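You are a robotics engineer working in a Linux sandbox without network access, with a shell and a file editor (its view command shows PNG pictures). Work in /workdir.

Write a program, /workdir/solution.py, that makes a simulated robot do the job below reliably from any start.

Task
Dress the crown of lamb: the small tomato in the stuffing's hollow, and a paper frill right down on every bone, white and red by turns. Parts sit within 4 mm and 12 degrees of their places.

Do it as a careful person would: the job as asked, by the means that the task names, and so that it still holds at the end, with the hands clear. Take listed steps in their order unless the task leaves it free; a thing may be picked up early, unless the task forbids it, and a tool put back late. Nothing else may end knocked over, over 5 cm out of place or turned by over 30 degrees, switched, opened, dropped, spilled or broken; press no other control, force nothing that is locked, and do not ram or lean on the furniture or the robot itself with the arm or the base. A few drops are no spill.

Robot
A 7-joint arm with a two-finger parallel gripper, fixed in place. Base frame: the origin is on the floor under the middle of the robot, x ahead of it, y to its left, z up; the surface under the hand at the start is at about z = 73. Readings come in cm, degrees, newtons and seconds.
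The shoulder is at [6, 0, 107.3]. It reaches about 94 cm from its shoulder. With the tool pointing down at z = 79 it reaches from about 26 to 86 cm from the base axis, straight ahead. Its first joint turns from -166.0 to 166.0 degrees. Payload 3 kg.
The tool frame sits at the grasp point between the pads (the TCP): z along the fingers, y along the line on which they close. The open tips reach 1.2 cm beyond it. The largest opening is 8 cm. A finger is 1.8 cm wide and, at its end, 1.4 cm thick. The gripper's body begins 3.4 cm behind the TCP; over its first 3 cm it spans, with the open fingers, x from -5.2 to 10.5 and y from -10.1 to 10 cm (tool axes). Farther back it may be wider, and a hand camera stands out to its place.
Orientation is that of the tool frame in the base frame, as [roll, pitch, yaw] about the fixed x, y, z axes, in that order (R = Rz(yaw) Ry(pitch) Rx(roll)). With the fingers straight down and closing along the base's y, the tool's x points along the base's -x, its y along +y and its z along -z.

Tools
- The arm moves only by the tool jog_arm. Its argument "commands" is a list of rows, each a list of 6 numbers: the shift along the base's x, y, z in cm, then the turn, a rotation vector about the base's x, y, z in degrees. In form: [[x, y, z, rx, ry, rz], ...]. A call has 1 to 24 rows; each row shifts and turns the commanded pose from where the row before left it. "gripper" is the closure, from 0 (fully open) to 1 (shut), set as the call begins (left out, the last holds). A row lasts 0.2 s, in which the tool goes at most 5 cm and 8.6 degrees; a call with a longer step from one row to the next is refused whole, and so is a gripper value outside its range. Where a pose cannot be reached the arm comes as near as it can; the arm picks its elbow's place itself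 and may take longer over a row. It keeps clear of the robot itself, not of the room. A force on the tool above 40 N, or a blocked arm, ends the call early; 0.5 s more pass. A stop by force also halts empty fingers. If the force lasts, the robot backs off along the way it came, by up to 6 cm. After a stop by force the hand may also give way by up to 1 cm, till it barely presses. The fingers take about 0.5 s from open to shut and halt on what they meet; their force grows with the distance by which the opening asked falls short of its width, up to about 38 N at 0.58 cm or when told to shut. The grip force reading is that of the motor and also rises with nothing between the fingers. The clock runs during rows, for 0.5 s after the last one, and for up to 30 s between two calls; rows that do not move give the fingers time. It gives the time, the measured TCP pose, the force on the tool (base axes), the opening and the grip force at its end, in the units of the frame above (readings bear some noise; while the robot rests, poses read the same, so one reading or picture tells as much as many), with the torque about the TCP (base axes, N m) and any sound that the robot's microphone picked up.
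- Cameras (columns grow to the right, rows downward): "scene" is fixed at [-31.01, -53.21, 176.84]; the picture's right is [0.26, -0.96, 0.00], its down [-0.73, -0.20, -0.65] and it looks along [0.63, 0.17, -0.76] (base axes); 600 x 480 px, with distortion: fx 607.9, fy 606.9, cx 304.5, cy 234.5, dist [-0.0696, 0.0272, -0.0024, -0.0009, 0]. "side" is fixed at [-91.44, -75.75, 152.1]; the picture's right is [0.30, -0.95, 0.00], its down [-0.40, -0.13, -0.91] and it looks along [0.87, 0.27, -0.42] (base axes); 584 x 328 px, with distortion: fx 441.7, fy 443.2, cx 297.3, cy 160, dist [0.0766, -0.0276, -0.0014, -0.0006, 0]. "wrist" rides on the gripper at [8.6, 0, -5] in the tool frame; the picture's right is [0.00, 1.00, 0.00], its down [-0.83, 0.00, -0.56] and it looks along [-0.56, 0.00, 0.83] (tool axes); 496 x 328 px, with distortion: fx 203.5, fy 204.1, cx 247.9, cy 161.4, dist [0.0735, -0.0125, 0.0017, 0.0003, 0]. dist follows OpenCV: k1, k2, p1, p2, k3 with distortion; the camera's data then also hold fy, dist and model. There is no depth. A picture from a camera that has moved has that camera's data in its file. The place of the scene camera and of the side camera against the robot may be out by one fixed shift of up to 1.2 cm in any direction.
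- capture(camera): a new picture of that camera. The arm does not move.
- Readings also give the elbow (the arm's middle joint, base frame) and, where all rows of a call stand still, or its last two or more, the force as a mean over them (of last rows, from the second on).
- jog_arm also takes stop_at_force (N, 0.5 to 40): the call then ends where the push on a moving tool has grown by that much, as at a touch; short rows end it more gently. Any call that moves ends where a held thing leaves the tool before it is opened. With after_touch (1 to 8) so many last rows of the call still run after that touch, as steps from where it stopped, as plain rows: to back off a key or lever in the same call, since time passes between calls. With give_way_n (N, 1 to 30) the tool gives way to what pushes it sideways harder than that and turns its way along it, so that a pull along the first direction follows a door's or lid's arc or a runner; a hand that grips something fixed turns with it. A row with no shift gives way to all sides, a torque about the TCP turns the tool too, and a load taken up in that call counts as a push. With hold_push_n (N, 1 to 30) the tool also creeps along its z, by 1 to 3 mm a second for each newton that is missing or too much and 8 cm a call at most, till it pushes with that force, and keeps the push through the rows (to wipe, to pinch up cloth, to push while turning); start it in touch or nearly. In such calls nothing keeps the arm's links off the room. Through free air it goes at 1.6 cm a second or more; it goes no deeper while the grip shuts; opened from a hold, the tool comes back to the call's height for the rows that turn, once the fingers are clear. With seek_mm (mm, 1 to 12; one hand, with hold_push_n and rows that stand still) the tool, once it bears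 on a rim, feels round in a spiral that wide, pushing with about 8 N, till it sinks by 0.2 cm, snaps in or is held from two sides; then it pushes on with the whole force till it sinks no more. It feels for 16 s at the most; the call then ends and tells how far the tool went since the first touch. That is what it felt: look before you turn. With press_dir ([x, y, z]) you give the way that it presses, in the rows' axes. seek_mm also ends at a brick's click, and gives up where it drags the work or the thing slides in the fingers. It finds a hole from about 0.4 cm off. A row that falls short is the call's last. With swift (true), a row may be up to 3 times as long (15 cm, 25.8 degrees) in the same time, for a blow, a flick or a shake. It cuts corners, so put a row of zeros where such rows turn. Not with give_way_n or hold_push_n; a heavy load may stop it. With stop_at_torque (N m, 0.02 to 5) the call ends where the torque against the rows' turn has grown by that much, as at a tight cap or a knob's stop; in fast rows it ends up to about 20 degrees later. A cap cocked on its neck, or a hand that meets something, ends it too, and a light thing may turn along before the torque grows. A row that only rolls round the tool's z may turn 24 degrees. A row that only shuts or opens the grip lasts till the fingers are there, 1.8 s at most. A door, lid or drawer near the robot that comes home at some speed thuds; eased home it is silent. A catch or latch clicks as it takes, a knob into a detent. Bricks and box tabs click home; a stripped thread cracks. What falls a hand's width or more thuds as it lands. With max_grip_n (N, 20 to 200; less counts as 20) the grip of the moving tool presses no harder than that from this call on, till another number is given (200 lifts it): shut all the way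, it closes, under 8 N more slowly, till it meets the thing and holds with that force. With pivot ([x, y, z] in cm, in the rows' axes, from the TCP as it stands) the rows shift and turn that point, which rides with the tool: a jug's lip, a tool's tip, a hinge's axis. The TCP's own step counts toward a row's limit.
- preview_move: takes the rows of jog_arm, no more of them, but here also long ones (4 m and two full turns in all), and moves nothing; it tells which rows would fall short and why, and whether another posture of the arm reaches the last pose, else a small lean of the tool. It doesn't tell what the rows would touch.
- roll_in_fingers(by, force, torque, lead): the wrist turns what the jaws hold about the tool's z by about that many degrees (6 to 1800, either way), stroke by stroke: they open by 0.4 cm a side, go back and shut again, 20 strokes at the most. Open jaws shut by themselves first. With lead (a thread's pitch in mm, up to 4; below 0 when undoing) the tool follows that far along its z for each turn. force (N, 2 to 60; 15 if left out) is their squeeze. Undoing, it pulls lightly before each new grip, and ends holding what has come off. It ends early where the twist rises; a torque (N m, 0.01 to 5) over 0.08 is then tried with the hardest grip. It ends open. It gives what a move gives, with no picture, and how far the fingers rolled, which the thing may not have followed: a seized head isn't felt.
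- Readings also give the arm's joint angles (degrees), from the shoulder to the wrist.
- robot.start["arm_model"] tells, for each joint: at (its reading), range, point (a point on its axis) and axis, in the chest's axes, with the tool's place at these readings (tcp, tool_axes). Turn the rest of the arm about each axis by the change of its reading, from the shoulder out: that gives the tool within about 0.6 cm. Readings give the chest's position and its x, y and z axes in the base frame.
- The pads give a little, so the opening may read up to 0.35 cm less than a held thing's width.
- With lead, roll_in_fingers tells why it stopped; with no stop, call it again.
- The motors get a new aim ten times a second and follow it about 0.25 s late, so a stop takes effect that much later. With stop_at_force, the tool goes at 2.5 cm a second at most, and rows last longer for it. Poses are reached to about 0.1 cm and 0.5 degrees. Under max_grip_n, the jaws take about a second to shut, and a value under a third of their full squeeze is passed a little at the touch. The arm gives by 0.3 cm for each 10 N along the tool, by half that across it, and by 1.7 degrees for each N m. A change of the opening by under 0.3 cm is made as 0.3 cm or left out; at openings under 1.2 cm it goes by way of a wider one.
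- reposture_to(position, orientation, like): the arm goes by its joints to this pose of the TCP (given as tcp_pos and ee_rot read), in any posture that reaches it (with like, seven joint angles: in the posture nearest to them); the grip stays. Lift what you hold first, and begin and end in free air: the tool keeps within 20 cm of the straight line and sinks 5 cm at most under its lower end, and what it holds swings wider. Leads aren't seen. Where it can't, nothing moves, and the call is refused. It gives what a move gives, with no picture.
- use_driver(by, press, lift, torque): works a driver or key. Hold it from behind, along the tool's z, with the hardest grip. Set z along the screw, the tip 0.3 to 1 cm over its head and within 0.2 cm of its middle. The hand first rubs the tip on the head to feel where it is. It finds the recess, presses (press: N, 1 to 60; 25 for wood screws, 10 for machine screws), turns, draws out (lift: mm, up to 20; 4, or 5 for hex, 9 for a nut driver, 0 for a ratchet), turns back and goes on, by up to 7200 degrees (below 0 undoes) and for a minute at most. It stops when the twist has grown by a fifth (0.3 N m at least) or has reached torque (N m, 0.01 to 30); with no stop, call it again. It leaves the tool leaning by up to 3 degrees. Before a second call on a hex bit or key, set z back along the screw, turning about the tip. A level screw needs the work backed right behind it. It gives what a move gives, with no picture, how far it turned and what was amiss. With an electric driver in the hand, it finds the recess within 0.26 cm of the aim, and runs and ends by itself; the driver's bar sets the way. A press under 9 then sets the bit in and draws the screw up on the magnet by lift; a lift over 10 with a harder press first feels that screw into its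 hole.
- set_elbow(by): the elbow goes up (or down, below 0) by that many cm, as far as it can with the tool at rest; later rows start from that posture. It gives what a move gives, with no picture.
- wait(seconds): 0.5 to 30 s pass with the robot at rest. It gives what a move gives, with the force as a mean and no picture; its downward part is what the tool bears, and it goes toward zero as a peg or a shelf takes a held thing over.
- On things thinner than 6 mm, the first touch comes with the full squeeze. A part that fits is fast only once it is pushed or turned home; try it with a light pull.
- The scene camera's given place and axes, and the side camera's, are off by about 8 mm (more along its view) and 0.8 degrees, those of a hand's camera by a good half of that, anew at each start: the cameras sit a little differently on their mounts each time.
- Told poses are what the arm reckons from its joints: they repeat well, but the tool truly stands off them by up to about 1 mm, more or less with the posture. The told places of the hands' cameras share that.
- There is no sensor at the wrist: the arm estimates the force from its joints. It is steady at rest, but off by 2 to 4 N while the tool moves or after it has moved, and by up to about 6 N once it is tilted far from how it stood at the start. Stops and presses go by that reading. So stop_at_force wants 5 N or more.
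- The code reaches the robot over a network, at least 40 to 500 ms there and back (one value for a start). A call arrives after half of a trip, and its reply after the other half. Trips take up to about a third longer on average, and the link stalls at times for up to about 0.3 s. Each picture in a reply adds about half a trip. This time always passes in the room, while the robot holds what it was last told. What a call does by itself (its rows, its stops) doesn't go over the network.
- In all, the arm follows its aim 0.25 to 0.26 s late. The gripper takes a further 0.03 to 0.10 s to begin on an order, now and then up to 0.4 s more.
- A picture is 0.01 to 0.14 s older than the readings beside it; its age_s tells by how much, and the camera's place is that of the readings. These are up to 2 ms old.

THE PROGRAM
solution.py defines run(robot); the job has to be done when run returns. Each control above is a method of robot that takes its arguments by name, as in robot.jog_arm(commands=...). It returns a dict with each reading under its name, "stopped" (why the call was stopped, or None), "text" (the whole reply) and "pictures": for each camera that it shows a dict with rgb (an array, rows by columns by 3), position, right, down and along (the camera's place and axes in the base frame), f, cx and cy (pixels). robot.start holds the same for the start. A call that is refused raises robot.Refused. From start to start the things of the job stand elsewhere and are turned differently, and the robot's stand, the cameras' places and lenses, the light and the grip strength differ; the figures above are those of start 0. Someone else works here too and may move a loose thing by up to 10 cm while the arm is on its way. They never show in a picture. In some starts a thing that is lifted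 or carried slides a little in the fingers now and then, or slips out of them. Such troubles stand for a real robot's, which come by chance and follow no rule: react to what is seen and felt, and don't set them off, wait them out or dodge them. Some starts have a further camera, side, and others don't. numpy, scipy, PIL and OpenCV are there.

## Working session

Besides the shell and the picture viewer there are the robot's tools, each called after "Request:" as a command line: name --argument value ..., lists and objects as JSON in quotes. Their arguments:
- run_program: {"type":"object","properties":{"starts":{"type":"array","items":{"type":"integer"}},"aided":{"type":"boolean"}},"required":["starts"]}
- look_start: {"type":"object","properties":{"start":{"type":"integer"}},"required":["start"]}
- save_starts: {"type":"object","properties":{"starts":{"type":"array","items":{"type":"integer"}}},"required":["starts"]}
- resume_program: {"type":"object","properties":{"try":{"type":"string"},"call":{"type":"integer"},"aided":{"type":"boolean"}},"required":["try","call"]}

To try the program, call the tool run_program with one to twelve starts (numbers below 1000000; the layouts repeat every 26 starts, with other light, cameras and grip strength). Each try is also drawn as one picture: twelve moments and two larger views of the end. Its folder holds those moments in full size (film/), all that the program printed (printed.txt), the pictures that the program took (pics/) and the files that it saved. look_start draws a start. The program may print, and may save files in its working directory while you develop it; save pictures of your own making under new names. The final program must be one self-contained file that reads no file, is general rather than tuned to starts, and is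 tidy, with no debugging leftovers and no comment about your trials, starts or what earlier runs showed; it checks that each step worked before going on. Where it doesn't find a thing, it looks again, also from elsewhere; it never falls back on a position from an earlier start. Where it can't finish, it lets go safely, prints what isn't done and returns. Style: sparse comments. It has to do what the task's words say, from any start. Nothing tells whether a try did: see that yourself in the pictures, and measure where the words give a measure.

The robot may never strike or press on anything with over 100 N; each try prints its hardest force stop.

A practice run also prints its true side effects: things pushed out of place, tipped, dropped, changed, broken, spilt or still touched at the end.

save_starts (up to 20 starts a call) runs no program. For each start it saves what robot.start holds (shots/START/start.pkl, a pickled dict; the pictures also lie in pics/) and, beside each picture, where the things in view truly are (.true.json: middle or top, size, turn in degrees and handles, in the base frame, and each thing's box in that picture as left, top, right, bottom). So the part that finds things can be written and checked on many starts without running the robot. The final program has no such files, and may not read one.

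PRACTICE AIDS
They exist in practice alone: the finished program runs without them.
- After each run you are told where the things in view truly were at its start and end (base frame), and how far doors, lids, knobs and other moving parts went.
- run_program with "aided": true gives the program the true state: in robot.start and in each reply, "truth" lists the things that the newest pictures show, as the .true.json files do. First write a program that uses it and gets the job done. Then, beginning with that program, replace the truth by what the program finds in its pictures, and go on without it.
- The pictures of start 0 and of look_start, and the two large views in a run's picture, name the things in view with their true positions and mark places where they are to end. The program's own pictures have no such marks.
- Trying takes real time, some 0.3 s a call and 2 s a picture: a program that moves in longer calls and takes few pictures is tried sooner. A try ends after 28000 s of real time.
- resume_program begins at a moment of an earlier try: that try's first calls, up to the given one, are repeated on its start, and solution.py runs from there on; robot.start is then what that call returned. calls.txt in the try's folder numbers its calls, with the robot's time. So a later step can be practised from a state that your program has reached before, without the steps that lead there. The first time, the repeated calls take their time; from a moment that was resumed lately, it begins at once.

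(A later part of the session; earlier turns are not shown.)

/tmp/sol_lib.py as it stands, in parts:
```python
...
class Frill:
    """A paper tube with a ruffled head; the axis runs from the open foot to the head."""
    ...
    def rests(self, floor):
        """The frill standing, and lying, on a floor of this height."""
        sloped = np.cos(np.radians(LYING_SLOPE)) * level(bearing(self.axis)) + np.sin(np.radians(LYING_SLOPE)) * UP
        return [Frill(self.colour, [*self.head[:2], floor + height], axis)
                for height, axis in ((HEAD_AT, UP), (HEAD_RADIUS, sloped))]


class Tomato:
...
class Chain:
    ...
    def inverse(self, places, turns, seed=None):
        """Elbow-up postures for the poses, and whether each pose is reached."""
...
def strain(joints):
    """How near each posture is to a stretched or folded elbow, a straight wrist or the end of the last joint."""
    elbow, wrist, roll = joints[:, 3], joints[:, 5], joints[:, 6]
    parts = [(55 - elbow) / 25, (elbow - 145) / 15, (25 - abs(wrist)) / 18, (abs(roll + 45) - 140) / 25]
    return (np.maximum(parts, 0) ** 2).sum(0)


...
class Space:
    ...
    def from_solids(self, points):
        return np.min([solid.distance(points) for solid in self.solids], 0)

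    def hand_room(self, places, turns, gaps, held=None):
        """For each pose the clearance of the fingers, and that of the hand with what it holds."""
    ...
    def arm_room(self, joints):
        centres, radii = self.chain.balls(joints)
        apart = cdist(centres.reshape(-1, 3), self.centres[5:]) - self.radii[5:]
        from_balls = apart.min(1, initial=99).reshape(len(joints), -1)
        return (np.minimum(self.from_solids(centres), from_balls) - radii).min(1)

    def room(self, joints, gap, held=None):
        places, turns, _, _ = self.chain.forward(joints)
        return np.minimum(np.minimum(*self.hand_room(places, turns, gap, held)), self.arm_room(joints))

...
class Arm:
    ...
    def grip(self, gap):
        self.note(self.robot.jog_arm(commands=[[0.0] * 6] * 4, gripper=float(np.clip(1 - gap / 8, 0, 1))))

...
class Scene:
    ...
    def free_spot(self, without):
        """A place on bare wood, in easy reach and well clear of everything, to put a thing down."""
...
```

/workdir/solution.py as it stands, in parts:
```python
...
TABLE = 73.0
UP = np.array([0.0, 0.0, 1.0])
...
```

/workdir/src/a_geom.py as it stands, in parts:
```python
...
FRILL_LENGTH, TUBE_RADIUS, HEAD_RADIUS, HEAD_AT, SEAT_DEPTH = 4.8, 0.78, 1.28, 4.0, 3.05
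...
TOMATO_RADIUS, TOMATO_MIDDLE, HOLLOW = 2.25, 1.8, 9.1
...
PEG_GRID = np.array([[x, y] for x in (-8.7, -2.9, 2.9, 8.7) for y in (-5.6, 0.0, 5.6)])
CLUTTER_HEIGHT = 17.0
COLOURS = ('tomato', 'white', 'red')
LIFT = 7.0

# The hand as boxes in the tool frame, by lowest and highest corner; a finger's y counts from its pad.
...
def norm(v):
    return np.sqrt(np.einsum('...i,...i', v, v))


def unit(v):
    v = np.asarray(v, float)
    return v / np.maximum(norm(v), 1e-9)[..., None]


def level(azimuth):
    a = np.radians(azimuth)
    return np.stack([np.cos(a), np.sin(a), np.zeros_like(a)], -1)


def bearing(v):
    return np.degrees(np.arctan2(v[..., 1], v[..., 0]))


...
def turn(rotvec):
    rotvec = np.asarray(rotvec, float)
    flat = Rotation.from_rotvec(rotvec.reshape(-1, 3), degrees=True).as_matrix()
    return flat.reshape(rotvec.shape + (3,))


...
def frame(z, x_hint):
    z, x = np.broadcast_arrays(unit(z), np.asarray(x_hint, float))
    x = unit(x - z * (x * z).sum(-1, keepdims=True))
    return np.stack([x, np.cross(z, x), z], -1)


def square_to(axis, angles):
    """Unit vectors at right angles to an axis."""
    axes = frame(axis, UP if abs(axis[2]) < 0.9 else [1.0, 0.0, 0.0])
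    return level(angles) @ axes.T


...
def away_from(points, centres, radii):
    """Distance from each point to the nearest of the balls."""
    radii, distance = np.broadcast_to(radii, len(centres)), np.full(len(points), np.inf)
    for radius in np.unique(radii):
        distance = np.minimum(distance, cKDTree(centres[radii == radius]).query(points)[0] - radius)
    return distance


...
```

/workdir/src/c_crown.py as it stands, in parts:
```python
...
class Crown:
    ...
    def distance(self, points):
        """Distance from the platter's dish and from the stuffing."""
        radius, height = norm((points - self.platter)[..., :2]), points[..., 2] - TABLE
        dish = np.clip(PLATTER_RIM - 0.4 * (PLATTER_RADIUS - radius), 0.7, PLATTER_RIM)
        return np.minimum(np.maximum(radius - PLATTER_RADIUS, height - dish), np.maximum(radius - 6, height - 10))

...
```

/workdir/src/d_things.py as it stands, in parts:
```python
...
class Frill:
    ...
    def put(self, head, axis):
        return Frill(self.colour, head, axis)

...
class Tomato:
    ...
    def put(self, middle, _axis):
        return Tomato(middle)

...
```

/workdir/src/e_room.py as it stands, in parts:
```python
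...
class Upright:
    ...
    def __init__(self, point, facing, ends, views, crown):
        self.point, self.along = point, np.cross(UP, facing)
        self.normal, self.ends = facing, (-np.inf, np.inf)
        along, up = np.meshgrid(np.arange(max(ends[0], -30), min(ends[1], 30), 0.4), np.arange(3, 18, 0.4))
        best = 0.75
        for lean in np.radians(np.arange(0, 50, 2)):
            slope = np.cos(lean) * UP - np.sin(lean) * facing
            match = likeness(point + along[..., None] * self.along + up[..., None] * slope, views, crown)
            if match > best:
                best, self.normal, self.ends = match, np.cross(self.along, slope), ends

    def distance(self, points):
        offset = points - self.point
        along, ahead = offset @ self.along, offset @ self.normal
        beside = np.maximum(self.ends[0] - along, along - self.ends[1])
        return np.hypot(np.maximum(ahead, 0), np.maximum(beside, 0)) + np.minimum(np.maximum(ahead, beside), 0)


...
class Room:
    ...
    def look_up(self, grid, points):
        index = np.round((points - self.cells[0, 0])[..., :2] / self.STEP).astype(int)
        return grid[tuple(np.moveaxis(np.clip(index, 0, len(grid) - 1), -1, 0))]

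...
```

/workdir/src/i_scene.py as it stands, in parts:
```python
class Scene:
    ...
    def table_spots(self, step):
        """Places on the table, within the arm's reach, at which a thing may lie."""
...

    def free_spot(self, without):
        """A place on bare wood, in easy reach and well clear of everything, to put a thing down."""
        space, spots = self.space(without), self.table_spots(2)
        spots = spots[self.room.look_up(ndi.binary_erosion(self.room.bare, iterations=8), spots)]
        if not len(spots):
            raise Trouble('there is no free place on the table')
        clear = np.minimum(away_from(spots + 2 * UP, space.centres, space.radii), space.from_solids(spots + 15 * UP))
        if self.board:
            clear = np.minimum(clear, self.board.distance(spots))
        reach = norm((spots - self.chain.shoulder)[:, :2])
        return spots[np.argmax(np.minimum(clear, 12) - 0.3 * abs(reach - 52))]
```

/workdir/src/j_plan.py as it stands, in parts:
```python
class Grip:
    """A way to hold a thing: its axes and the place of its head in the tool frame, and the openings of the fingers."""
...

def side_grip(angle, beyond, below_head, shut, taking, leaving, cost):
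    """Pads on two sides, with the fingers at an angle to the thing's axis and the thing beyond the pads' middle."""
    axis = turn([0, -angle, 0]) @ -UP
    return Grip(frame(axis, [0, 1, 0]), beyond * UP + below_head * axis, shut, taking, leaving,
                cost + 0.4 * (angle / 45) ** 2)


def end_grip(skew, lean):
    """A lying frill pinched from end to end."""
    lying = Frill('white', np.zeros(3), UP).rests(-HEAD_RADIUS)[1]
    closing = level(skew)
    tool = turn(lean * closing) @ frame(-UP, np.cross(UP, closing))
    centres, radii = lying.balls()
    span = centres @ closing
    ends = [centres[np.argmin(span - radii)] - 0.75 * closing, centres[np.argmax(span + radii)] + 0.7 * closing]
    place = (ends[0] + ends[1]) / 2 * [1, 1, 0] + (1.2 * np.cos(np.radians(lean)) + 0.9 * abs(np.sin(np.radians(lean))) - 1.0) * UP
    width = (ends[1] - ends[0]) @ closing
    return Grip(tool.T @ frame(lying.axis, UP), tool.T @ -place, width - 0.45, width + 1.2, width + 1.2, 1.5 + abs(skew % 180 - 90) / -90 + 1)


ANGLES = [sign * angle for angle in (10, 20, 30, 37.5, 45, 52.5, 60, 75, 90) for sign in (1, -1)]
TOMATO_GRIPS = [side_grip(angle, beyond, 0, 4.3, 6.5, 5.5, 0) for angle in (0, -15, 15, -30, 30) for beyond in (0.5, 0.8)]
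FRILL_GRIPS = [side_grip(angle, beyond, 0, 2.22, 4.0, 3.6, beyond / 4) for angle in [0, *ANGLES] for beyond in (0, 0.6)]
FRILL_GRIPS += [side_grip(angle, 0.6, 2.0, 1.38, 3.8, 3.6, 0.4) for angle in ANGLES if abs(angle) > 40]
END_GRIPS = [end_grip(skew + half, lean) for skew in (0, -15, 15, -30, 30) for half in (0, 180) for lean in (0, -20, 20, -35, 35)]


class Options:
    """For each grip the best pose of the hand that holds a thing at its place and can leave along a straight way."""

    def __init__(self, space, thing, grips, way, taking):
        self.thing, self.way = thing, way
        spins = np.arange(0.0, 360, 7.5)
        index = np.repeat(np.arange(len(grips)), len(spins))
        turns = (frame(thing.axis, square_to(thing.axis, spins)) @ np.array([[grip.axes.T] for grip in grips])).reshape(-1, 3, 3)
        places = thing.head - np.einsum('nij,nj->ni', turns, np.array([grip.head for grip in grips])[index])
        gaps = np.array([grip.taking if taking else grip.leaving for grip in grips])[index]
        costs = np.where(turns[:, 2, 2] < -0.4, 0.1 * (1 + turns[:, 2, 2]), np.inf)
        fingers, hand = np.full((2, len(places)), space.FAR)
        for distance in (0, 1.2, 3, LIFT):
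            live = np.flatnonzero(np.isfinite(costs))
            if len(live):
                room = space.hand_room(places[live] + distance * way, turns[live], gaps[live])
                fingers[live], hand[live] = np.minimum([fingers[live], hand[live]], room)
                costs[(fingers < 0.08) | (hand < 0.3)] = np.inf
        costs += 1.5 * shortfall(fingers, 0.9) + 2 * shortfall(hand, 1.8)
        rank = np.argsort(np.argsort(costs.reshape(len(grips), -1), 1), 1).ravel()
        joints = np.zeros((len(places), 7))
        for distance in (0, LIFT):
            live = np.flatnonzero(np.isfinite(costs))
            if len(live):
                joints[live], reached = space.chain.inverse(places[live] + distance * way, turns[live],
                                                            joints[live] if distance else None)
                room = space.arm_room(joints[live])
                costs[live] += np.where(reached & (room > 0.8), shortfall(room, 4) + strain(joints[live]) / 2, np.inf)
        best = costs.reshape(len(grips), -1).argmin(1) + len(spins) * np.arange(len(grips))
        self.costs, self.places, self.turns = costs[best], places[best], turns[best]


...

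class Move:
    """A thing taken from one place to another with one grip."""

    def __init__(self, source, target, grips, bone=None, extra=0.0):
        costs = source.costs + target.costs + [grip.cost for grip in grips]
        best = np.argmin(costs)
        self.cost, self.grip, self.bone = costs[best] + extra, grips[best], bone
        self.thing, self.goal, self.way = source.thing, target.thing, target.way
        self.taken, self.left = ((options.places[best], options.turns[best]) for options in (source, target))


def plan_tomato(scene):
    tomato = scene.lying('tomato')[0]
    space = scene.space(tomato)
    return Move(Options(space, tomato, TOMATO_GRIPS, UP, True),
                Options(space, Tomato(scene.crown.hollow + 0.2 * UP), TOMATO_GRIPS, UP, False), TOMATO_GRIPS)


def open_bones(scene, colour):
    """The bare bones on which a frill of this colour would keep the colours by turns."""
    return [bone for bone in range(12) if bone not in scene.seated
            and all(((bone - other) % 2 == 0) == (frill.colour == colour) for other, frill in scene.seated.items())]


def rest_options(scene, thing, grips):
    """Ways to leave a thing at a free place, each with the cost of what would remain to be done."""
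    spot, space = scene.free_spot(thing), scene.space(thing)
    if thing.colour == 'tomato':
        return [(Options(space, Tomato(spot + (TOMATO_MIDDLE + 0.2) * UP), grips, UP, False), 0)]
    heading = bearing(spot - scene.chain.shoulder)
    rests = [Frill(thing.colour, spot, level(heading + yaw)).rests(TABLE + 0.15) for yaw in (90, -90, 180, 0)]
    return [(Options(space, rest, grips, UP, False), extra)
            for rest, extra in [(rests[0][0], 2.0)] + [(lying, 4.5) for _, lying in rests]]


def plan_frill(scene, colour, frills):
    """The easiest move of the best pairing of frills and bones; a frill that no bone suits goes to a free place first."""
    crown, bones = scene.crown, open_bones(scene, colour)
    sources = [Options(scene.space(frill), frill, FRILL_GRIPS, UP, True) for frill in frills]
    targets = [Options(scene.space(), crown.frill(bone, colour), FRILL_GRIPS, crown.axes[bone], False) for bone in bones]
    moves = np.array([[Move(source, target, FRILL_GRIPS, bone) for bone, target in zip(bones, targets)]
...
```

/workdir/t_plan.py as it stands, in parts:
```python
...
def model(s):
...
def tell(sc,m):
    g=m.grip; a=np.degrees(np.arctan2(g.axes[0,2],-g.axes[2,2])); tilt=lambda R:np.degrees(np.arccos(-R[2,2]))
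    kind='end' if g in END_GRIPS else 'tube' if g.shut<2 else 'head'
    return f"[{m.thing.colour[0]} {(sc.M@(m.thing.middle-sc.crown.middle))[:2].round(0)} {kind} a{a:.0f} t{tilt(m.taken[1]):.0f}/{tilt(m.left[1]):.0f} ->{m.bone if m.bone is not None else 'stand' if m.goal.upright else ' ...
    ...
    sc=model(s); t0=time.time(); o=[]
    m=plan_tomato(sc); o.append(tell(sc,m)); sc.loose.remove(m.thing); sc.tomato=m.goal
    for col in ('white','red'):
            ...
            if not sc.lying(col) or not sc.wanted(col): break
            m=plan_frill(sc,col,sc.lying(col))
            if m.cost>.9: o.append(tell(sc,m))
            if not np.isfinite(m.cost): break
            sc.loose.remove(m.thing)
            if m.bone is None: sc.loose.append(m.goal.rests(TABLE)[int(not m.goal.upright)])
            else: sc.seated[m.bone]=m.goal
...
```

```bash
cd /workdir && cat > t_why.py <<'E'
from t_plan import *
def why(sc,thing,grips,way=UP,taking=True,n=6,without=None,sel=None):
    space=sc.space(without or thing); spins=np.arange(0.,360,7.5); rows=[]
    for g in grips:
        a=np.degrees(np.arctan2(g.axes[0,2],-g.axes[2,2]))
        if sel and not sel(a,g): continue
        R=frame(thing.axis,square_to(thing.axis,spins))@g.axes.T; P=thing.head-R@g.head
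        r=np.min([space.hand_room(P+d*way,R,g.taking if taking else g.leaving) for d in (0,1.2,3,7)],0); J,ok=sc.chain.inverse(P,R); ar=space.arm_room(J); st=strain(J)
        q=np.minimum.reduce([r[0]*3,r[1],ar/2,np.where(ok,9,-3),np.where(R[:,2,2]<-.4,9,-9)]); k=q.argmax()
        hs=[round(float(s.distance(P[k]+space.hand_points@R[k].T).min()),1) for s in space.solids]
        rows.append((q[k],f"a{a:.0f} d{g.head[2]:.1f} shut{g.shut:.1f} z{(sc.M@R[k][:,2]).round(2)} x{(sc.M@R[k][:,0]).round(2)} f{r[0][k]:.2f} h{r[1][k]:.2f} arm{ar[k]:.1f} ok{ok[k]} strain{st[k]:.1f} J{J[k].round(0)} solids{hs}"))
    for q,t in sorted(rows,key=lambda r:-r[0])[:n]: print('  ',t)
def ups(sc):
    for u in sc.room.uprights: print('upright',(sc.M@(u.point-sc.crown.middle)).round(1),(sc.M@u.normal).round(2),[(sc.M@(u.point+e*u.along-sc.crown.middle)).round(1) for e in u.ends if np.isfinite(e)])
def at(sc,xy): return min(sc.loose,key=lambda f:norm((sc.M@(f.middle-sc.crown.middle))[:2]-xy))
if __name__=='__main__':
    sc=model(0); ups(sc); f=at(sc,[14,35]); sc.loose=[f]; why(sc,f,FRILL_GRIPS)
    sc=model(12); ups(sc); f=at(sc,[1,16]); why(sc,f,FRILL_GRIPS+END_GRIPS); print(sc.M@f.axis)
    sp=sc.free_spot(f); h=bearing(sp-sc.chain.shoulder)
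    for yaw in (90,180,0):
        print(yaw); g=Frill('white',sp,level(h+yaw)).rests(TABLE)[1]; why(sc,g,FRILL_GRIPS,sel=lambda a,g:abs(a)<61,n=4)
    f=at(sc,[10,40]); sc.loose=[f]; print(sc.M@f.axis,sc.M@(f.head-sc.crown.middle)); why(sc,f,END_GRIPS)
E
python3 t_why.py
```

```text
upright [-4.9 41.8  0. ] [ 0.01 -1.    0.  ] []
upright [17.6 10.5  0. ] [-0.88  0.    0.47] [array([17.7, 32.5,  0. ]), array([ 17.6, -11.5,   0. ])]
   a-30 d0.6 shut2.2 z[ 0.3   0.4  -0.87] x[-0.53 -0.69 -0.5 ] f2.68 h0.48 arm0.1 okTrue strain0.0 J[-24.  59.  -0.  78.  44.  22. -70.] solids[3.3, 0.8, 0.5, 10.8, 2.3]
   a-30 d0.0 shut2.2 z[ 0.3   0.4  -0.87] x[-0.53 -0.69 -0.5 ] f2.41 h0.08 arm-0.1 okTrue strain0.0 J[-24.  60.  -0.  77.  44.  22. -70.] solids[2.8, 0.5, 0.1, 11.1, 1.8]
   a-20 d0.6 shut2.2 z[ 0.21  0.27 -0.94] x[-0.57 -0.75 -0.34] f2.61 h-0.11 arm-0.2 okTrue strain0.0 J[-25.  60.  -0.  74.  21.  30. -50.] solids[5.5, -0.1, 0.0, 11.4, 4.5]
   a-38 d0.6 shut2.2 z[ 0.43  0.43 -0.79] x[-0.56 -0.56 -0.61] f2.74 h0.20 arm-0.3 okTrue strain0.3 J[-22.  59.  -0.  80.  66.  15. -83.] solids[1.7, 0.2, 1.6, 11.4, 0.7]
   a-38 d0.0 shut2.2 z[ 0.37  0.48 -0.79] x[-0.48 -0.63 -0.61] f2.32 h-0.14 arm0.9 okTrue strain0.1 J[-24.  60.  -0.  77.  64.  21. -88.] solids[1.2, 1.0, 0.3, 10.9, 0.2]
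   a-10 d0.6 shut2.2 z[-0.02  0.17 -0.98] x[ 0.13 -0.98 -0.17] f2.31 h-0.08 arm-0.6 okTrue strain0.0 J[-26.  69.   0.  52.  12.  57. -85.] solids[7.6, 2.4, -0.1, 13.4, 6.6]
upright [-1.2 41.7  0. ] [-0. -1.  0.] []
upright [17.  4.  0.] [-0.88  0.03  0.47] [array([17.6, 24.4,  0. ]), array([ 16.3, -19.5,   0. ])]
   a-75 d0.1 shut1.4 z[-0.04  0.13 -0.99] x[-0.26  0.95  0.14] f0.32 h1.07 arm3.5 okTrue strain0.0 J[ 21.  44.  -0. 105.  16.  31.  82.] solids[4.7, 15.0, 7.7, 2.7, 4.3]
   a-90 d0.6 shut2.2 z[-0.09 -0.15 -0.98] x[-0.27  0.96 -0.12] f-0.08 h-0.09 arm5.0 okTrue strain0.1 J[ 21.  47.   0.  98.  -9.  44. 103.] solids[3.6, 14.8, 6.7, 2.9, 3.4]
   a-90 d0.6 shut1.4 z[-0.09 -0.15 -0.98] x[-0.27  0.96 -0.12] f-0.10 h-0.30 arm5.8 okTrue strain0.1 J[ 23.  47.   0.  97.  -8.  44. 104.] solids[3.4, 12.9, 7.2, 3.0, 2.4]
   a90 d0.6 shut1.4 z[-0.09 -0.15 -0.98] x[ 0.27 -0.96  0.12] f-0.10 h-0.55 arm5.8 okTrue strain0.0 J[ 23.  47.   0.  97.  -8.  44. -76.] solids[3.4, 16.4, 7.2, 1.0, 2.4]
   a-90 d0.0 shut2.2 z[ 0.03 -0.12 -0.99] x[-0.27  0.96 -0.12] f-0.20 h-0.63 arm3.3 okTrue strain0.2 J[ 21.  45.   0. 104. -13.  32. 106.] solids[4.4, 15.2, 7.5, 2.9, 3.6]
   a-75 d0.6 shut2.2 z[-0.16  0.1  -0.98] x[-0.23  0.96  0.14] f-0.04 h-0.71 arm3.5 okTrue strain0.0 J[18. 46. -0. 99. 13. 43. 84.] solids[3.6, 16.7, 6.3, 2.3, 4.4]
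[ 0.26523525 -0.9564635   0.12176957]
90
   a-60 d0.6 shut2.2 z[ 0.37 -0.17 -0.91] x[ 0.65 -0.66  0.39] f-0.06 h-0.49 arm1.8 okTrue strain0.0 J[ 50.  30.   0. 132. -65.  26. -24.] solids[2.8, -0.5, 37.9, 18.5, 9.9]
   a-60 d-0.4 shut1.4 z[ 0.29 -0.26 -0.92] x[ 0.69 -0.61  0.39] f0.13 h-0.53 arm1.0 okTrue strain0.0 J[ 49.  31.   0. 130. -53.  29. -40.] solids[3.7, -0.5, 35.5, 16.6, 7.6]
   a-53 d-0.6 shut1.4 z[ 0.45 -0.26 -0.85] x[ 0.6  -0.63  0.5 ] f-0.36 h-0.46 arm1.0 okTrue strain0.0 J[ 51.  32.   0. 130. -70.  33. -20.] solids[2.1, -0.5, 36.7, 17.8, 8.7]
   a-45 d-0.8 shut1.4 z[ 0.52 -0.34 -0.78] x[ 0.53 -0.59  0.61] f-0.42 h-1.62 arm-1.1 okTrue strain0.0 J[ 55.  33.   0. 128. -70.  41. -17.] solids[1.6, -1.6, 37.1, 19.2, 9.1]
180
   a60 d0.6 shut2.2 z[ 0.26  0.29 -0.92] x[-0.61 -0.69 -0.39] f0.38 h2.10 arm8.9 okTrue strain0.0 J[ 49.  34.   0. 146.  -0. -23.   0.] solids[2.1, 4.5, 34.2, 16.0, 8.1]
   a-60 d0.6 shut2.2 z[ 0.26  0.29 -0.92] x[0.61 0.69 0.39] f0.38 h3.90 arm8.9 okTrue strain0.0 J[  49.   34.    0.  146.   -0.  -23. -180.] solids[3.9, 4.5, 34.2, 16.0, 8.1]
   a60 d-0.4 shut1.4 z[ 0.26  0.29 -0.92] x[-0.61 -0.69 -0.39] f0.13 h1.85 arm8.5 okTrue strain0.1 J[ 49.  35.   0. 142.  -0. -21.   0.] solids[1.9, 3.0, 33.0, 16.0, 6.6]
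   a-60 d-0.4 shut1.4 z[ 0.26  0.29 -0.92] x[0.61 0.69 0.39] f0.13 h3.05 arm8.5 okTrue strain0.1 J[  49.   35.    0.  142.   -0.  -21. -180.] solids[3.7, 3.0, 33.0, 15.8, 6.6]
0
   a60 d-0.4 shut1.4 z[-0.26 -0.29 -0.92] x[ 0.61  0.69 -0.39] f0.13 h-0.47 arm0.2 okTrue strain0.0 J[  49.   34.   -0.  123.    0.   47. -180.] solids[1.9, -0.5, 32.3, 16.1, 5.9]
   a60 d0.6 shut2.2 z[-0.34 -0.22 -0.91] x[ 0.56  0.73 -0.39] f-0.06 h-0.77 arm0.6 okTrue strain0.0 J[  47.   36.   -0.  118.    8.   50. -190.] solids[1.9, -0.8, 30.4, 15.0, 3.7]
   a-60 d-0.4 shut1.4 z[-0.34 -0.22 -0.91] x[-0.56 -0.73  0.39] f-0.29 h-0.23 arm2.1 okTrue strain0.0 J[ 47.  34.  -0. 122.   8.  47. -11.] solids[2.6, -0.2, 31.3, 15.1, 4.7]
   a53 d-0.6 shut1.4 z[-0.41 -0.31 -0.85] x[ 0.51  0.7  -0.5 ] f-0.36 h-0.69 arm-0.4 okTrue strain0.0 J[  47.   38.   -0.  116.    6.   58. -189.] solids[0.1, -0.7, 30.3, 15.0, 4.1]
[ 0.80862232 -0.57557109  0.12185182] [11.66063024 39.52225835  1.28022613]
   a56 d0.0 shut4.4 z[ 0.2   0.62 -0.76] x[ 0.06 -0.78 -0.62] f-0.63 h-1.57 arm0.3 okTrue strain0.0 J[  33.   73.   -0.   58.   59.   28. -104.] solids[-1.6, -0.3, 6.6, 14.9, -0.3]
   a-41 d-0.2 shut4.4 z[ 0.21  0.86 -0.47] x[-0.18  0.5   0.84] f-0.66 h-1.89 arm4.1 okTrue strain0.0 J[30. 74. -0. 58. 95. 40. 40.] solids[-1.1, -0.2, 3.8, 12.4, -0.6]
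   a41 d-0.2 shut4.4 z[ 0.1   0.66 -0.75] x[-0.02 -0.75 -0.66] f-0.80 h-1.86 arm1.7 okTrue strain0.0 J[ 32.  75.  -0.  52.  57.  37. -98.] solids[-1.9, -0.1, 5.7, 14.9, -0.5]
   a76 d0.2 shut4.4 z[ 0.21  0.31 -0.93] x[-0.01 -0.95 -0.32] f-0.72 h-2.63 arm-1.9 okTrue strain0.0 J[ 34.  75.   0.  52.  15.  33. -65.] solids[2.0, -2.6, 8.6, 15.5, 1.3]
   a-56 d0.0 shut4.4 z[ 0.28  0.77 -0.57] x[-0.19  0.63  0.75] f-1.05 h-1.98 arm4.0 okTrue strain0.0 J[33. 72. -0. 60. 91. 29. 42.] solids[-1.2, -2.0, 5.4, 13.4, -0.9]
   a96 d0.8 shut4.4 z[ 0.34  0.18 -0.92] x[-0.04 -0.98 -0.21] f-0.96 h-3.20 arm-1.4 okTrue strain0.0 J[ 35.  73.   0.  57.  -5.  28. -47.] solids[1.2, -3.2, 10.2, 15.7, 2.2]
```

```bash
cd /workdir && python3 - <<'E'
s=open('src/j_plan.py').read()
old=s[s.index("def side_grip("):s.index("class Options:")]
new='''def side_grip(angle, beyond, below_head, shut, taking, leaving, cost):
    """Pads on two sides, with the fingers at an angle to the thing's axis and the thing beyond the pads' middle."""
    axis = turn([0, -angle, 0]) @ -UP
    return Grip(frame(axis, [0, 1, 0]), beyond * UP + below_head * axis, [shut], taking, leaving,
                cost + 0.2 * (angle / 45) ** 2)


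def skew_grip(skew, lean, at_head):
    """A lying frill pinched at an angle to its axis, by the head or from end to end."""
    lying = Frill('white', np.zeros(3), UP).rests(-HEAD_RADIUS)[1]
    closing, across = level(skew), level(skew + 90)
    tool = turn(lean * closing) @ frame(-UP, across)
    if at_head:
        place, width = 0.55 * np.sign(across @ lying.axis) * across, 2.4
    else:
        facing = np.sign(closing @ lying.axis) * closing
        rim = lying.foot - TUBE_RADIUS * unit(facing - (facing @ lying.axis) * lying.axis) * (abs(facing @ lying.axis) < 0.98)
        ends = np.array([rim, 0.95 * facing])
        place, width = ends.mean(0) * [1, 1, 0], (ends[1] - ends[0]) @ facing
    place = place + (0.9 * abs(tool[2, 0]) - 1.2 * tool[2, 2] + 0.35 - HEAD_RADIUS) * UP + 0.6 * (place[2] - tool[:, 2]) * [1, 1, 0]
    return Grip(tool.T @ frame(lying.axis, UP), tool.T @ -place, width - np.array([0.1, 0.4, 0.7]), width + 1.3, width + 1.3, 1.5)


ANGLES = [sign * angle for angle in (10, 20, 30, 37.5, 45, 52.5, 60, 75, 90) for sign in (1, -1)]
TOMATO_GRIPS = [side_grip(angle, beyond, 0, 4.3, 6.5, 5.5, 0) for angle in (0, -15, 15, -30, 30) for beyond in (0.5, 0.8)]
FRILL_GRIPS = [side_grip(angle, beyond, 0, 2.22, 4.0, 3.6, beyond / 4) for angle in [0, *ANGLES] for beyond in (0, 0.6)]
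FRILL_GRIPS += [side_grip(angle, 0.6, 2.0, 1.38, 3.8, 3.6, 0.4) for angle in ANGLES if abs(angle) > 40]
SKEW_GRIPS = [skew_grip(sign * skew + half, lean, skew > 35) for skew in (0, 15, 30, 45, 55, 70) for sign in (1, -1)
              for half in (0, 180) for lean in (0, 15, 25, -20, -35)]


'''
s=s.replace(old,new)
s=s.replace('''        rank = np.argsort(np.argsort(costs.reshape(len(grips), -1), 1), 1).ravel()
''','')
s=s.replace("def __init__(self, space, thing, grips, way, taking):\n        self.thing, self.way = thing, way\n        spins = np.arange(0.0, 360, 7.5)\n",
"def __init__(self, space, thing, grips, way=UP, taking=True):\n        self.thing, self.grips, self.way = thing, grips, way\n        spins = np.arange(0.0, 360, 7.5) if grips is not SKEW_GRIPS else np.array([0.0, -7.5, 7.5])\n")
old=s[s.index("class Move:"):]
new='''class Move:
    """A thing taken from one place to another with one grip; the cost includes what then remains to be done."""

    def __init__(self, source, target, bone=None, remains=0.0):
        costs = source.costs + target.costs + [grip.cost for grip in source.grips]
        best = np.argmin(costs)
        self.cost, self.grip, self.bone = costs[best] + remains, source.grips[best], bone
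        self.thing, self.goal, self.way = source.thing, target.thing, target.way
        self.taken, self.left = ((options.places[best], options.turns[best]) for options in (source, target))


def cheapest(moves):
    return min(moves, key=lambda move: move.cost)


def plan_tomato(scene):
    tomato = scene.lying('tomato')[0]
    space = scene.space(tomato)
    source = Options(space, tomato, TOMATO_GRIPS)
    return Move(source, Options(space, Tomato(scene.crown.hollow + 0.2 * UP), TOMATO_GRIPS, taking=False))


def open_bones(scene, colour):
    """The bare bones on which a frill of this colour would keep the colours by turns."""
    return [bone for bone in range(12) if bone not in scene.seated
            and all(((bone - other) % 2 == 0) == (frill.colour == colour) for other, frill in scene.seated.items())]


def rests(scene, colour, count):
    """A thing as it could be put down at free places: upright, and a frill also lying in several directions."""
    spots = scene.free_spots(count)
    if colour == 'tomato':
        return [Tomato(spot + TOMATO_MIDDLE * UP) for spot in spots]
    both = [Frill(colour, spot, level(heading)).rests(TABLE) for spot in spots for heading in np.arange(0.0, 360, 60)]
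    return [standing for standing, _ in both[::6]] + [lying for _, lying in both]


def plan_frill(scene, colour):
    """The easiest move of the best pairing of frills and bones; a frill that suits no bone is first put down anew."""
    crown, space = scene.crown, scene.space()
    bones = {bone: Options(space, crown.frill(bone, colour), FRILL_GRIPS, crown.axes[bone], False)
             for bone in open_bones(scene, colour)}

    def onto_bones(source):
        return [Move(source, target, bone) for bone, target in bones.items()]

    sources = [Options(scene.space(frill), frill, FRILL_GRIPS) for frill in scene.lying(colour)]
    direct = np.array([onto_bones(source) for source in sources])
    best = cheapest(direct[linear_sum_assignment([[min(move.cost, 5) for move in row] for row in direct])])
    if best.cost < 2.0:
        return best
    stages = []
    for rest in rests(scene, colour, 3):
        stage = Options(space, rest, FRILL_GRIPS)
        onward = onto_bones(stage) + [Move(stage, other, None, remains) for other, remains in stages if other.thing.upright]
        stages.append((stage, 1.5 + cheapest(onward).cost))
    moves = [*direct.ravel()] + [Move(source, stage, None, remains) for source in sources for stage, remains in stages]
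    if cheapest(moves).cost > 7:
        skew_stages = [(Options(space, stage.thing, SKEW_GRIPS), remains) for stage, remains in stages
                       if not stage.thing.upright]
        for frill in scene.lying(colour):
            if frill.axis[2] < 0.5:
                source = Options(scene.space(frill), frill, SKEW_GRIPS)
                moves += [Move(source, stage, None, remains) for stage, remains in skew_stages]
    return cheapest(moves)
'''
s=s.replace(old,new)
open('src/j_plan.py','w').write(s)

s=open('src/i_scene.py').read()
old=s[s.index("    def free_spot("):]
new='''    def free_spots(self, count):
        """Places on bare wood, in easy reach and well clear of everything, to put a thing down."""
        space, spots = self.space(), self.table_spots(2)
        spots = spots[self.room.look_up(ndi.binary_erosion(self.room.bare, iterations=8), spots)]
        clear = away_from(spots + 2 * UP, space.centres, space.radii)
        if self.board:
            clear = np.minimum(clear, self.board.distance(spots))
        score = np.minimum(clear, 11) + 0.3 * np.minimum(space.from_solids(spots + 24 * UP), 24)
        score -= 0.25 * abs(norm((spots - self.chain.shoulder)[:, :2]) - 54)
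        chosen, free = [], clear > 5
        while free.any() and len(chosen) < count:
            chosen.append(spots[np.argmax(np.where(free, score, -np.inf))])
            free &= norm(spots - chosen[-1]) > 12
        return chosen
'''
s=s.replace(old,new)
open('src/i_scene.py','w').write(s)
s=open('src/e_room.py').read()
s=s.replace("        self.normal, self.ends = facing, (-np.inf, np.inf)\n","        self.normal, self.ends, self.behind = facing, (-np.inf, np.inf), WALL_GAP\n")
s=s.replace("best, self.normal, self.ends = match, np.cross(self.along, slope), ends","best, self.normal, self.ends, self.behind = match, np.cross(self.along, slope), ends, 0")
s=s.replace("along, ahead = offset @ self.along, offset @ self.normal\n","along, ahead = offset @ self.along, offset @ self.normal + self.behind\n")
open('src/e_room.py','w').write(s)
s=open('src/a_geom.py').read()
s=s.replace("CLUTTER_HEIGHT = 17.0\n","CLUTTER_HEIGHT, WALL_GAP = 17.0, 1.0\n")
open('src/a_geom.py','w').write(s)
s=open('t_plan.py').read()
s=s.replace("kind='end' if g in END_GRIPS else 'tube' if g.shut<2 else 'head'","kind='skew%.1f'%g.shut[0] if g in SKEW_GRIPS else 'tube' if g.shut[0]<2 else 'head'").replace("m=plan_frill(sc,col,sc.lying(col))","m=plan_frill(sc,col)").replace("sc.loose.append(m.goal.rests(TABLE)[int(not m.goal.upright)])","sc.loose.append(m.goal)").replace("o.append(tell(sc,m)); sc.loose.remove","m.cost>1.6 and o.append(tell(sc,m)); sc.loose.remove").replace("m.cost>.9","m.cost>1.2")
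open('t_plan.py','w').write(s)
s=open('t_why.py').read()
s=s.replace("shut{g.shut:.1f}","shut{g.shut[0]:.1f}").replace("END_GRIPS","SKEW_GRIPS")
open('t_why.py','w').write(s)
E
export OMP_NUM_THREADS=1 OPENBLAS_NUM_THREADS=1; (python3 t_plan.py 0 1 2 3 4 5 6 7 8 9 10 11 12 > p1.txt 2>&1 &  python3 t_plan.py 23 21 13 14 15 16 17 18 19 20 22 24 25 > p2.txt 2>&1; wait) & sleep 560; cat p1.txt p2.txt
```

```text
0 12 52s [r [14. 35.] head a-30 t30/32 ->3 c2.2]
1 12 48s 
2 12 49s 
3 12 48s 
4 12 57s 
5 12 54s [w [ 6. 38.] head a45 t45/31 ->1 c1.5] [r [14. 36.] head a-38 t38/44 ->8 c1.4]
6 12 45s [r [13. 22.] tube a-90 t7/7 ->lay c6.4] [r [-27. -37.] head a-38 t46/40 ->5 c1.7]
7 12 44s [r [ 7. 38.] head a-38 t38/44 ->6 c2.1]
8 12 44s [w [-7. 18.] head a90 t7/7 ->lay c4.7]
9 12 57s [t [-19. -11.] head a15 t15/15 ->stand c1.6]
23 10 59s [w [-2. 15.] head a0 t55/16 ->6 cinf] [r [16. 36.] head a0 t0/16 ->7 cinf]
21 11 52s [t [-18.  -7.] head a15 t15/15 ->stand c1.6] [r [21. 32.] head a0 t0/16 ->7 cinf]
13 12 50s 
14 12 51s [w [ 1. 38.] head a-38 t38/40 ->6 c1.3]
15 12 69s [w [-11.  14.] head a-90 t7/7 ->lay c4.6] [r [ 6. 38.] head a-38 t38/44 ->7 c1.2]
16 12 44s [r [13. 36.] head a-38 t38/44 ->6 c1.8]
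17 12 41s [r [12. 35.] head a-38 t38/44 ->7 c1.6]
18 12 45s 
19 12 43s 
20 12 54s 
```

```bash
cd /workdir && sleep 120; tail -n 3 p1.txt p2.txt; cat > t_x.py <<'E'
from t_why import *
sc=model(23); ups(sc); f=at(sc,[-2,15]); print(sc.M@f.axis,sc.M@(f.head-sc.crown.middle)); sc.loose=[f]+[g for g in sc.loose if g.colour=='red']; why(sc,f,FRILL_GRIPS,n=5)
f=at(sc,[16,36]); sc.loose=[f]; why(sc,f,FRILL_GRIPS,n=5)
sc=model(21); ups(sc); f=at(sc,[21,32]); sc.loose=[f]; why(sc,f,FRILL_GRIPS,n=5); print(sc.M@(sc.chain.shoulder-sc.crown.middle))
E
python3 t_x.py
```

```text
==> p1.txt <==
9 12 57s [t [-19. -11.] head a15 t15/15 ->stand c1.6]
10 12 60s 
11 12 67s [r [-5. 38.] head a-30 t30/30 ->5 c1.3]

==> p2.txt <==
20 12 54s 
22 12 67s [w [-15.  13.] head a90 t7/7 ->lay c4.0] [r [-3. 37.] head a-30 t30/23 ->1 c1.9]
24 12 66s [r [13. 17.] head a-75 t8/8 ->lay c4.7] [r [-26.  24.] head a-38 t46/39 ->5 c1.7]
upright [-3.6 41.9  0. ] [-0. -1.  0.] []
upright [ 39.6 -44.1   0. ] [-1.   -0.01  0.  ] []
upright [15.4  7.7  0. ] [-0.88 -0.02  0.47] [array([14.9, 29.7,  0. ]), array([ 15.9, -14.3,   0. ])]
[-0.04774111 -0.81422504  0.57858307] [-2.49712564 13.48217506  3.03024211]
   a-53 d-0.6 shut1.4 z[ 0.21  0.04 -0.98] x[-0.1   0.99  0.02] f0.56 h1.44 arm6.1 okTrue strain1.3 J[ 12.  36.  -0. 128.  -2.   5.  98.] solids[3.6, 16.9, 33.3, 11.1, 2.8, 3.3]
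   a-45 d-0.8 shut1.4 z[ 0.28  0.18 -0.94] x[-0.21  0.97  0.12] f0.15 h0.81 arm4.4 okTrue strain1.2 J[ 19.  37.   0. 122.  70.   5.  28.] solids[2.2, 17.8, 33.7, 11.8, 1.9, 3.1]
   a-60 d0.6 shut2.2 z[-0.12 -0.08 -0.99] x[ 0.12  0.99 -0.1 ] f0.06 h0.24 arm6.6 okTrue strain0.5 J[ 11.  36.  -0. 115.  -6.  36. 113.] solids[5.7, 17.5, 29.8, 8.8, 2.5, 5.3]
   a-53 d0.6 shut2.2 z[ 0.11  0.04 -0.99] x[-0.02  1.    0.03] f0.29 h0.15 arm6.2 okTrue strain0.3 J[ 11.  33.   0. 126.   3.  15.  97.] solids[5.8, 18.5, 32.9, 10.9, 2.1, 5.5]
   a-53 d0.0 shut2.2 z[ 0.21  0.04 -0.98] x[-0.1   0.99  0.02] f0.05 h0.15 arm5.6 okTrue strain1.3 J[ 11.  34.   0. 129.   1.   5.  95.] solids[4.2, 18.5, 33.3, 11.4, 2.3, 4.4]
   a-10 d0.6 shut2.2 z[-0.02  0.17 -0.98] x[ 0.13 -0.98 -0.17] f2.59 h0.06 arm0.5 okTrue strain0.5 J[ 22.  78.   0.  37.  11.  64. -80.] solids[7.6, 2.6, 13.7, 0.1, 15.1, 6.6]
   a-10 d0.0 shut2.2 z[ 0.    0.17 -0.98] x[-0.   -0.98 -0.17] f2.43 h-0.19 arm0.4 okTrue strain0.3 J[ 22.  76.  -0.  41.  11.  60. -73.] solids[7.0, 2.6, 14.2, -0.2, 14.4, 6.0]
   a53 d0.6 shut2.2 z[ 0.69  0.4  -0.61] x[0.53 0.3  0.79] f2.08 h-0.80 arm0.6 okTrue strain0.0 J[  20.   67.    0.   82.  -22.  -22. -166.] solids[2.9, -0.8, 21.1, 0.3, 8.8, 1.9]
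   a53 d-0.6 shut1.4 z[ 0.69  0.4  -0.61] x[0.53 0.3  0.79] f0.92 h-0.91 arm-1.2 okTrue strain0.0 J[  20.   71.    0.   79.  -21.  -23. -167.] solids[0.9, -0.8, 21.1, -0.6, 7.1, -0.1]
   a-20 d0.6 shut2.2 z[-0.04  0.34 -0.94] x[ 0.12 -0.93 -0.34] f2.55 h-0.91 arm2.9 okTrue strain0.2 J[ 20.  74.  -0.  44.  23.  59. -89.] solids[5.5, 3.7, 13.5, -0.9, 14.3, 6.0]
upright [-0.6 41.8  0. ] [ 0.01 -1.    0.  ] []
upright [ 40.2 -43.8   0. ] [-1.   -0.02  0.  ] []
upright [15.5  7.1  0. ] [-0.88 -0.01  0.47] [array([15.2, 28.1,  0. ]), array([ 15.9, -15.9,   0. ])]
   a45 d0.6 shut2.2 z[ 0.7  -0.09 -0.71] x[ 0.7  -0.09  0.71] f-0.21 h-0.79 arm2.9 okTrue strain0.0 J[ 24.  75.   0.  52. -61.  25. -98.] solids[3.9, -0.8, 14.9, 0.5, 11.1, 3.9]
   a53 d0.6 shut2.2 z[ 0.79 -0.1  -0.61] x[ 0.6  -0.08  0.79] f0.02 h-0.89 arm2.6 okTrue strain0.0 J[ 24.  75.   0.  52. -80.  25. -81.] solids[2.9, -0.9, 16.5, 0.9, 11.1, 3.3]
   a53 d-0.6 shut1.4 z[ 0.79 -0.1  -0.61] x[ 0.6  -0.08  0.79] f-0.31 h-0.89 arm2.1 okTrue strain0.1 J[ 24.  78.   0.  49. -79.  25. -81.] solids[0.9, -0.9, 16.5, -0.0, 11.1, 2.2]
   a60 d0.6 shut2.2 z[ 0.86 -0.11 -0.5 ] x[ 0.5  -0.07  0.87] f0.20 h-0.96 arm2.3 okTrue strain0.0 J[ 25.  75.   0.  53. -96.  28. -66.] solids[2.0, -1.0, 18.1, 1.2, 11.1, 2.9]
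   a60 d-0.4 shut1.4 z[ 0.86 -0.11 -0.5 ] x[ 0.5  -0.07  0.87] f-0.26 h-0.96 arm1.8 okTrue strain0.1 J[ 25.  78.   0.  49. -96.  28. -66.] solids[-0.0, -1.0, 18.1, 0.3, 11.1, 0.9]
[-58.56469891  -2.0991101   34.29      ]
```

```bash
cd /workdir && cat p1.txt | tail -1; tail -n1 p2.txt; python3 - <<'E'
s=open('src/j_plan.py').read()
old=s[s.index("def skew_grip("):s.index("class Options:")]
new='''def skew_grip(angle, skew):
    """A frill pinched aslant, by its head or, at a great skew, from end to end; good only for moving it aside."""
    axis = turn([0, -angle, 0]) @ turn([skew, 0, 0]) @ -UP
    head, width = np.array([-0.5 * axis[0], 0, 0.55]), 2.6
    if abs(skew) > 55:
        facing = np.array([0, np.sign(skew), 0])
        ends = np.array([-HEAD_AT * axis - TUBE_RADIUS * unit(facing - (facing @ axis) * axis), 0.95 * facing])
        head, width = 0.55 * UP - ends.mean(0), (ends[1] - ends[0]) @ facing
    return Grip(frame(axis, [1, 0, 1]), head, width - np.array([0.1, 0.4, 0.7]), width + 1.3, width + 1.3, 1 + abs(skew) / 45)


ANGLES = [sign * angle for angle in (10, 20, 30, 37.5, 45, 52.5, 60, 75, 90) for sign in (1, -1)]
TOMATO_GRIPS = [side_grip(angle, beyond, 0, 4.3, 6.5, 5.5, 0) for angle in (0, -15, 15, -30, 30) for beyond in (0.5, 0.8)]
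FRILL_GRIPS = [side_grip(angle, beyond, 0, 2.22, 4.0, 3.6, beyond / 4) for angle in [0, *ANGLES] for beyond in (0, 0.6)]
FRILL_GRIPS += [side_grip(angle, 0.7, 2.0, 1.38, 3.8, 3.6, 0.4) for angle in ANGLES if abs(angle) > 40]
SKEW_GRIPS = [skew_grip(angle, sign * skew) for sign in (1, -1) for skew in (15, 30, 42) for angle in range(-120, 121, 15)]
SKEW_GRIPS += [skew_grip(angle, sign * skew) for sign in (1, -1) for skew in (62, 75, 86) for angle in range(0, 360, 30)]


'''
s=s.replace(old,new)
s=s.replace(" if grips is not SKEW_GRIPS else np.array([0.0, -7.5, 7.5])","")
old=s[s.index("    stages = []\n"):]
new='''    stages = []
    for rest in rests(scene, colour, 3):
        source = Options(space, rest, FRILL_GRIPS)
        onward = onto_bones(source) + [Move(source, other, None, remains) for other, remains in stages if other.thing.upright]
        stages.append((put_down(space, rest.put(rest.head + DROP * UP, rest.axis), FRILL_GRIPS), 1.5 + cheapest(onward).cost))
    moves = [*direct.ravel()] + [Move(source, stage, None, remains) for source in sources for stage, remains in stages]
    if cheapest(moves).cost > 6:
        for frill in scene.lying(colour):
            costs = Options(scene.space(frill), frill, SKEW_GRIPS).costs + [grip.cost for grip in SKEW_GRIPS]
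            grips = [SKEW_GRIPS[index] for index in np.argsort(costs)[:12]]
            source = Options(scene.space(frill), frill, grips)
            moves += [Move(source, put_down(space, stage.thing, grips), None, remains) for stage, remains in stages]
    return cheapest(moves)
'''
s=s.replace(old,new)
s=s.replace("put_down(space, rest.put(rest.head + DROP * UP, rest.axis), FRILL_GRIPS)","Options(space, rest.put(rest.head + DROP * UP, rest.axis), FRILL_GRIPS)").replace("put_down(space, stage.thing, grips)","Options(space, stage.thing, grips)")
s=s.replace("scene.crown.hollow + 0.2 * UP","scene.crown.hollow + DROP * UP")
open('src/j_plan.py','w').write(s)
s=open('src/a_geom.py').read()
s=s.replace("LIFT = 7.0\n","LIFT, DROP = 7.0, 0.2\n")
open('src/a_geom.py','w').write(s)
s=open('t_plan.py').read()
s=s.replace("sc.loose.append(m.goal)","sc.loose.append(m.goal.put(m.goal.head-DROP*UP,m.goal.axis))").replace("'skew%.1f'%g.shut[0]","'skew%.0f'%np.degrees(np.arcsin(g.axes[1,2]))")
open('t_plan.py','w').write(s)
E
export OMP_NUM_THREADS=1 OPENBLAS_NUM_THREADS=1; python3 t_plan.py 12 8 > p1.txt 2>&1 &  python3 t_plan.py 23 21 > p2.txt 2>&1; wait; cat p1.txt p2.txt
```

```text
12 11 86s [w [ 1. 16.] tube a-90 t7/7 ->lay c6.3] [r [10. 40.] head a0 t83/16 ->7 cinf]
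25 11 76s [w [-7. 14.] head a0 t83/16 ->6 cinf]
12 11 76s [w [ 1. 16.] tube a-90 t7/7 ->lay c5.5] [r [10. 40.] head a0 t83/16 ->7 cinf]
8 12 55s [w [-7. 18.] head a90 t7/7 ->lay c4.5]
23 12 75s [w [-2. 15.] tube a-53 t2/30 ->lay c4.7] [r [16. 36.] skew-30 a0 t30/30 ->stand c3.7]
21 12 65s [t [-18.  -7.] head a15 t15/15 ->stand c1.6] [r [21. 32.] skew-30 a0 t30/30 ->stand c4.5]
```

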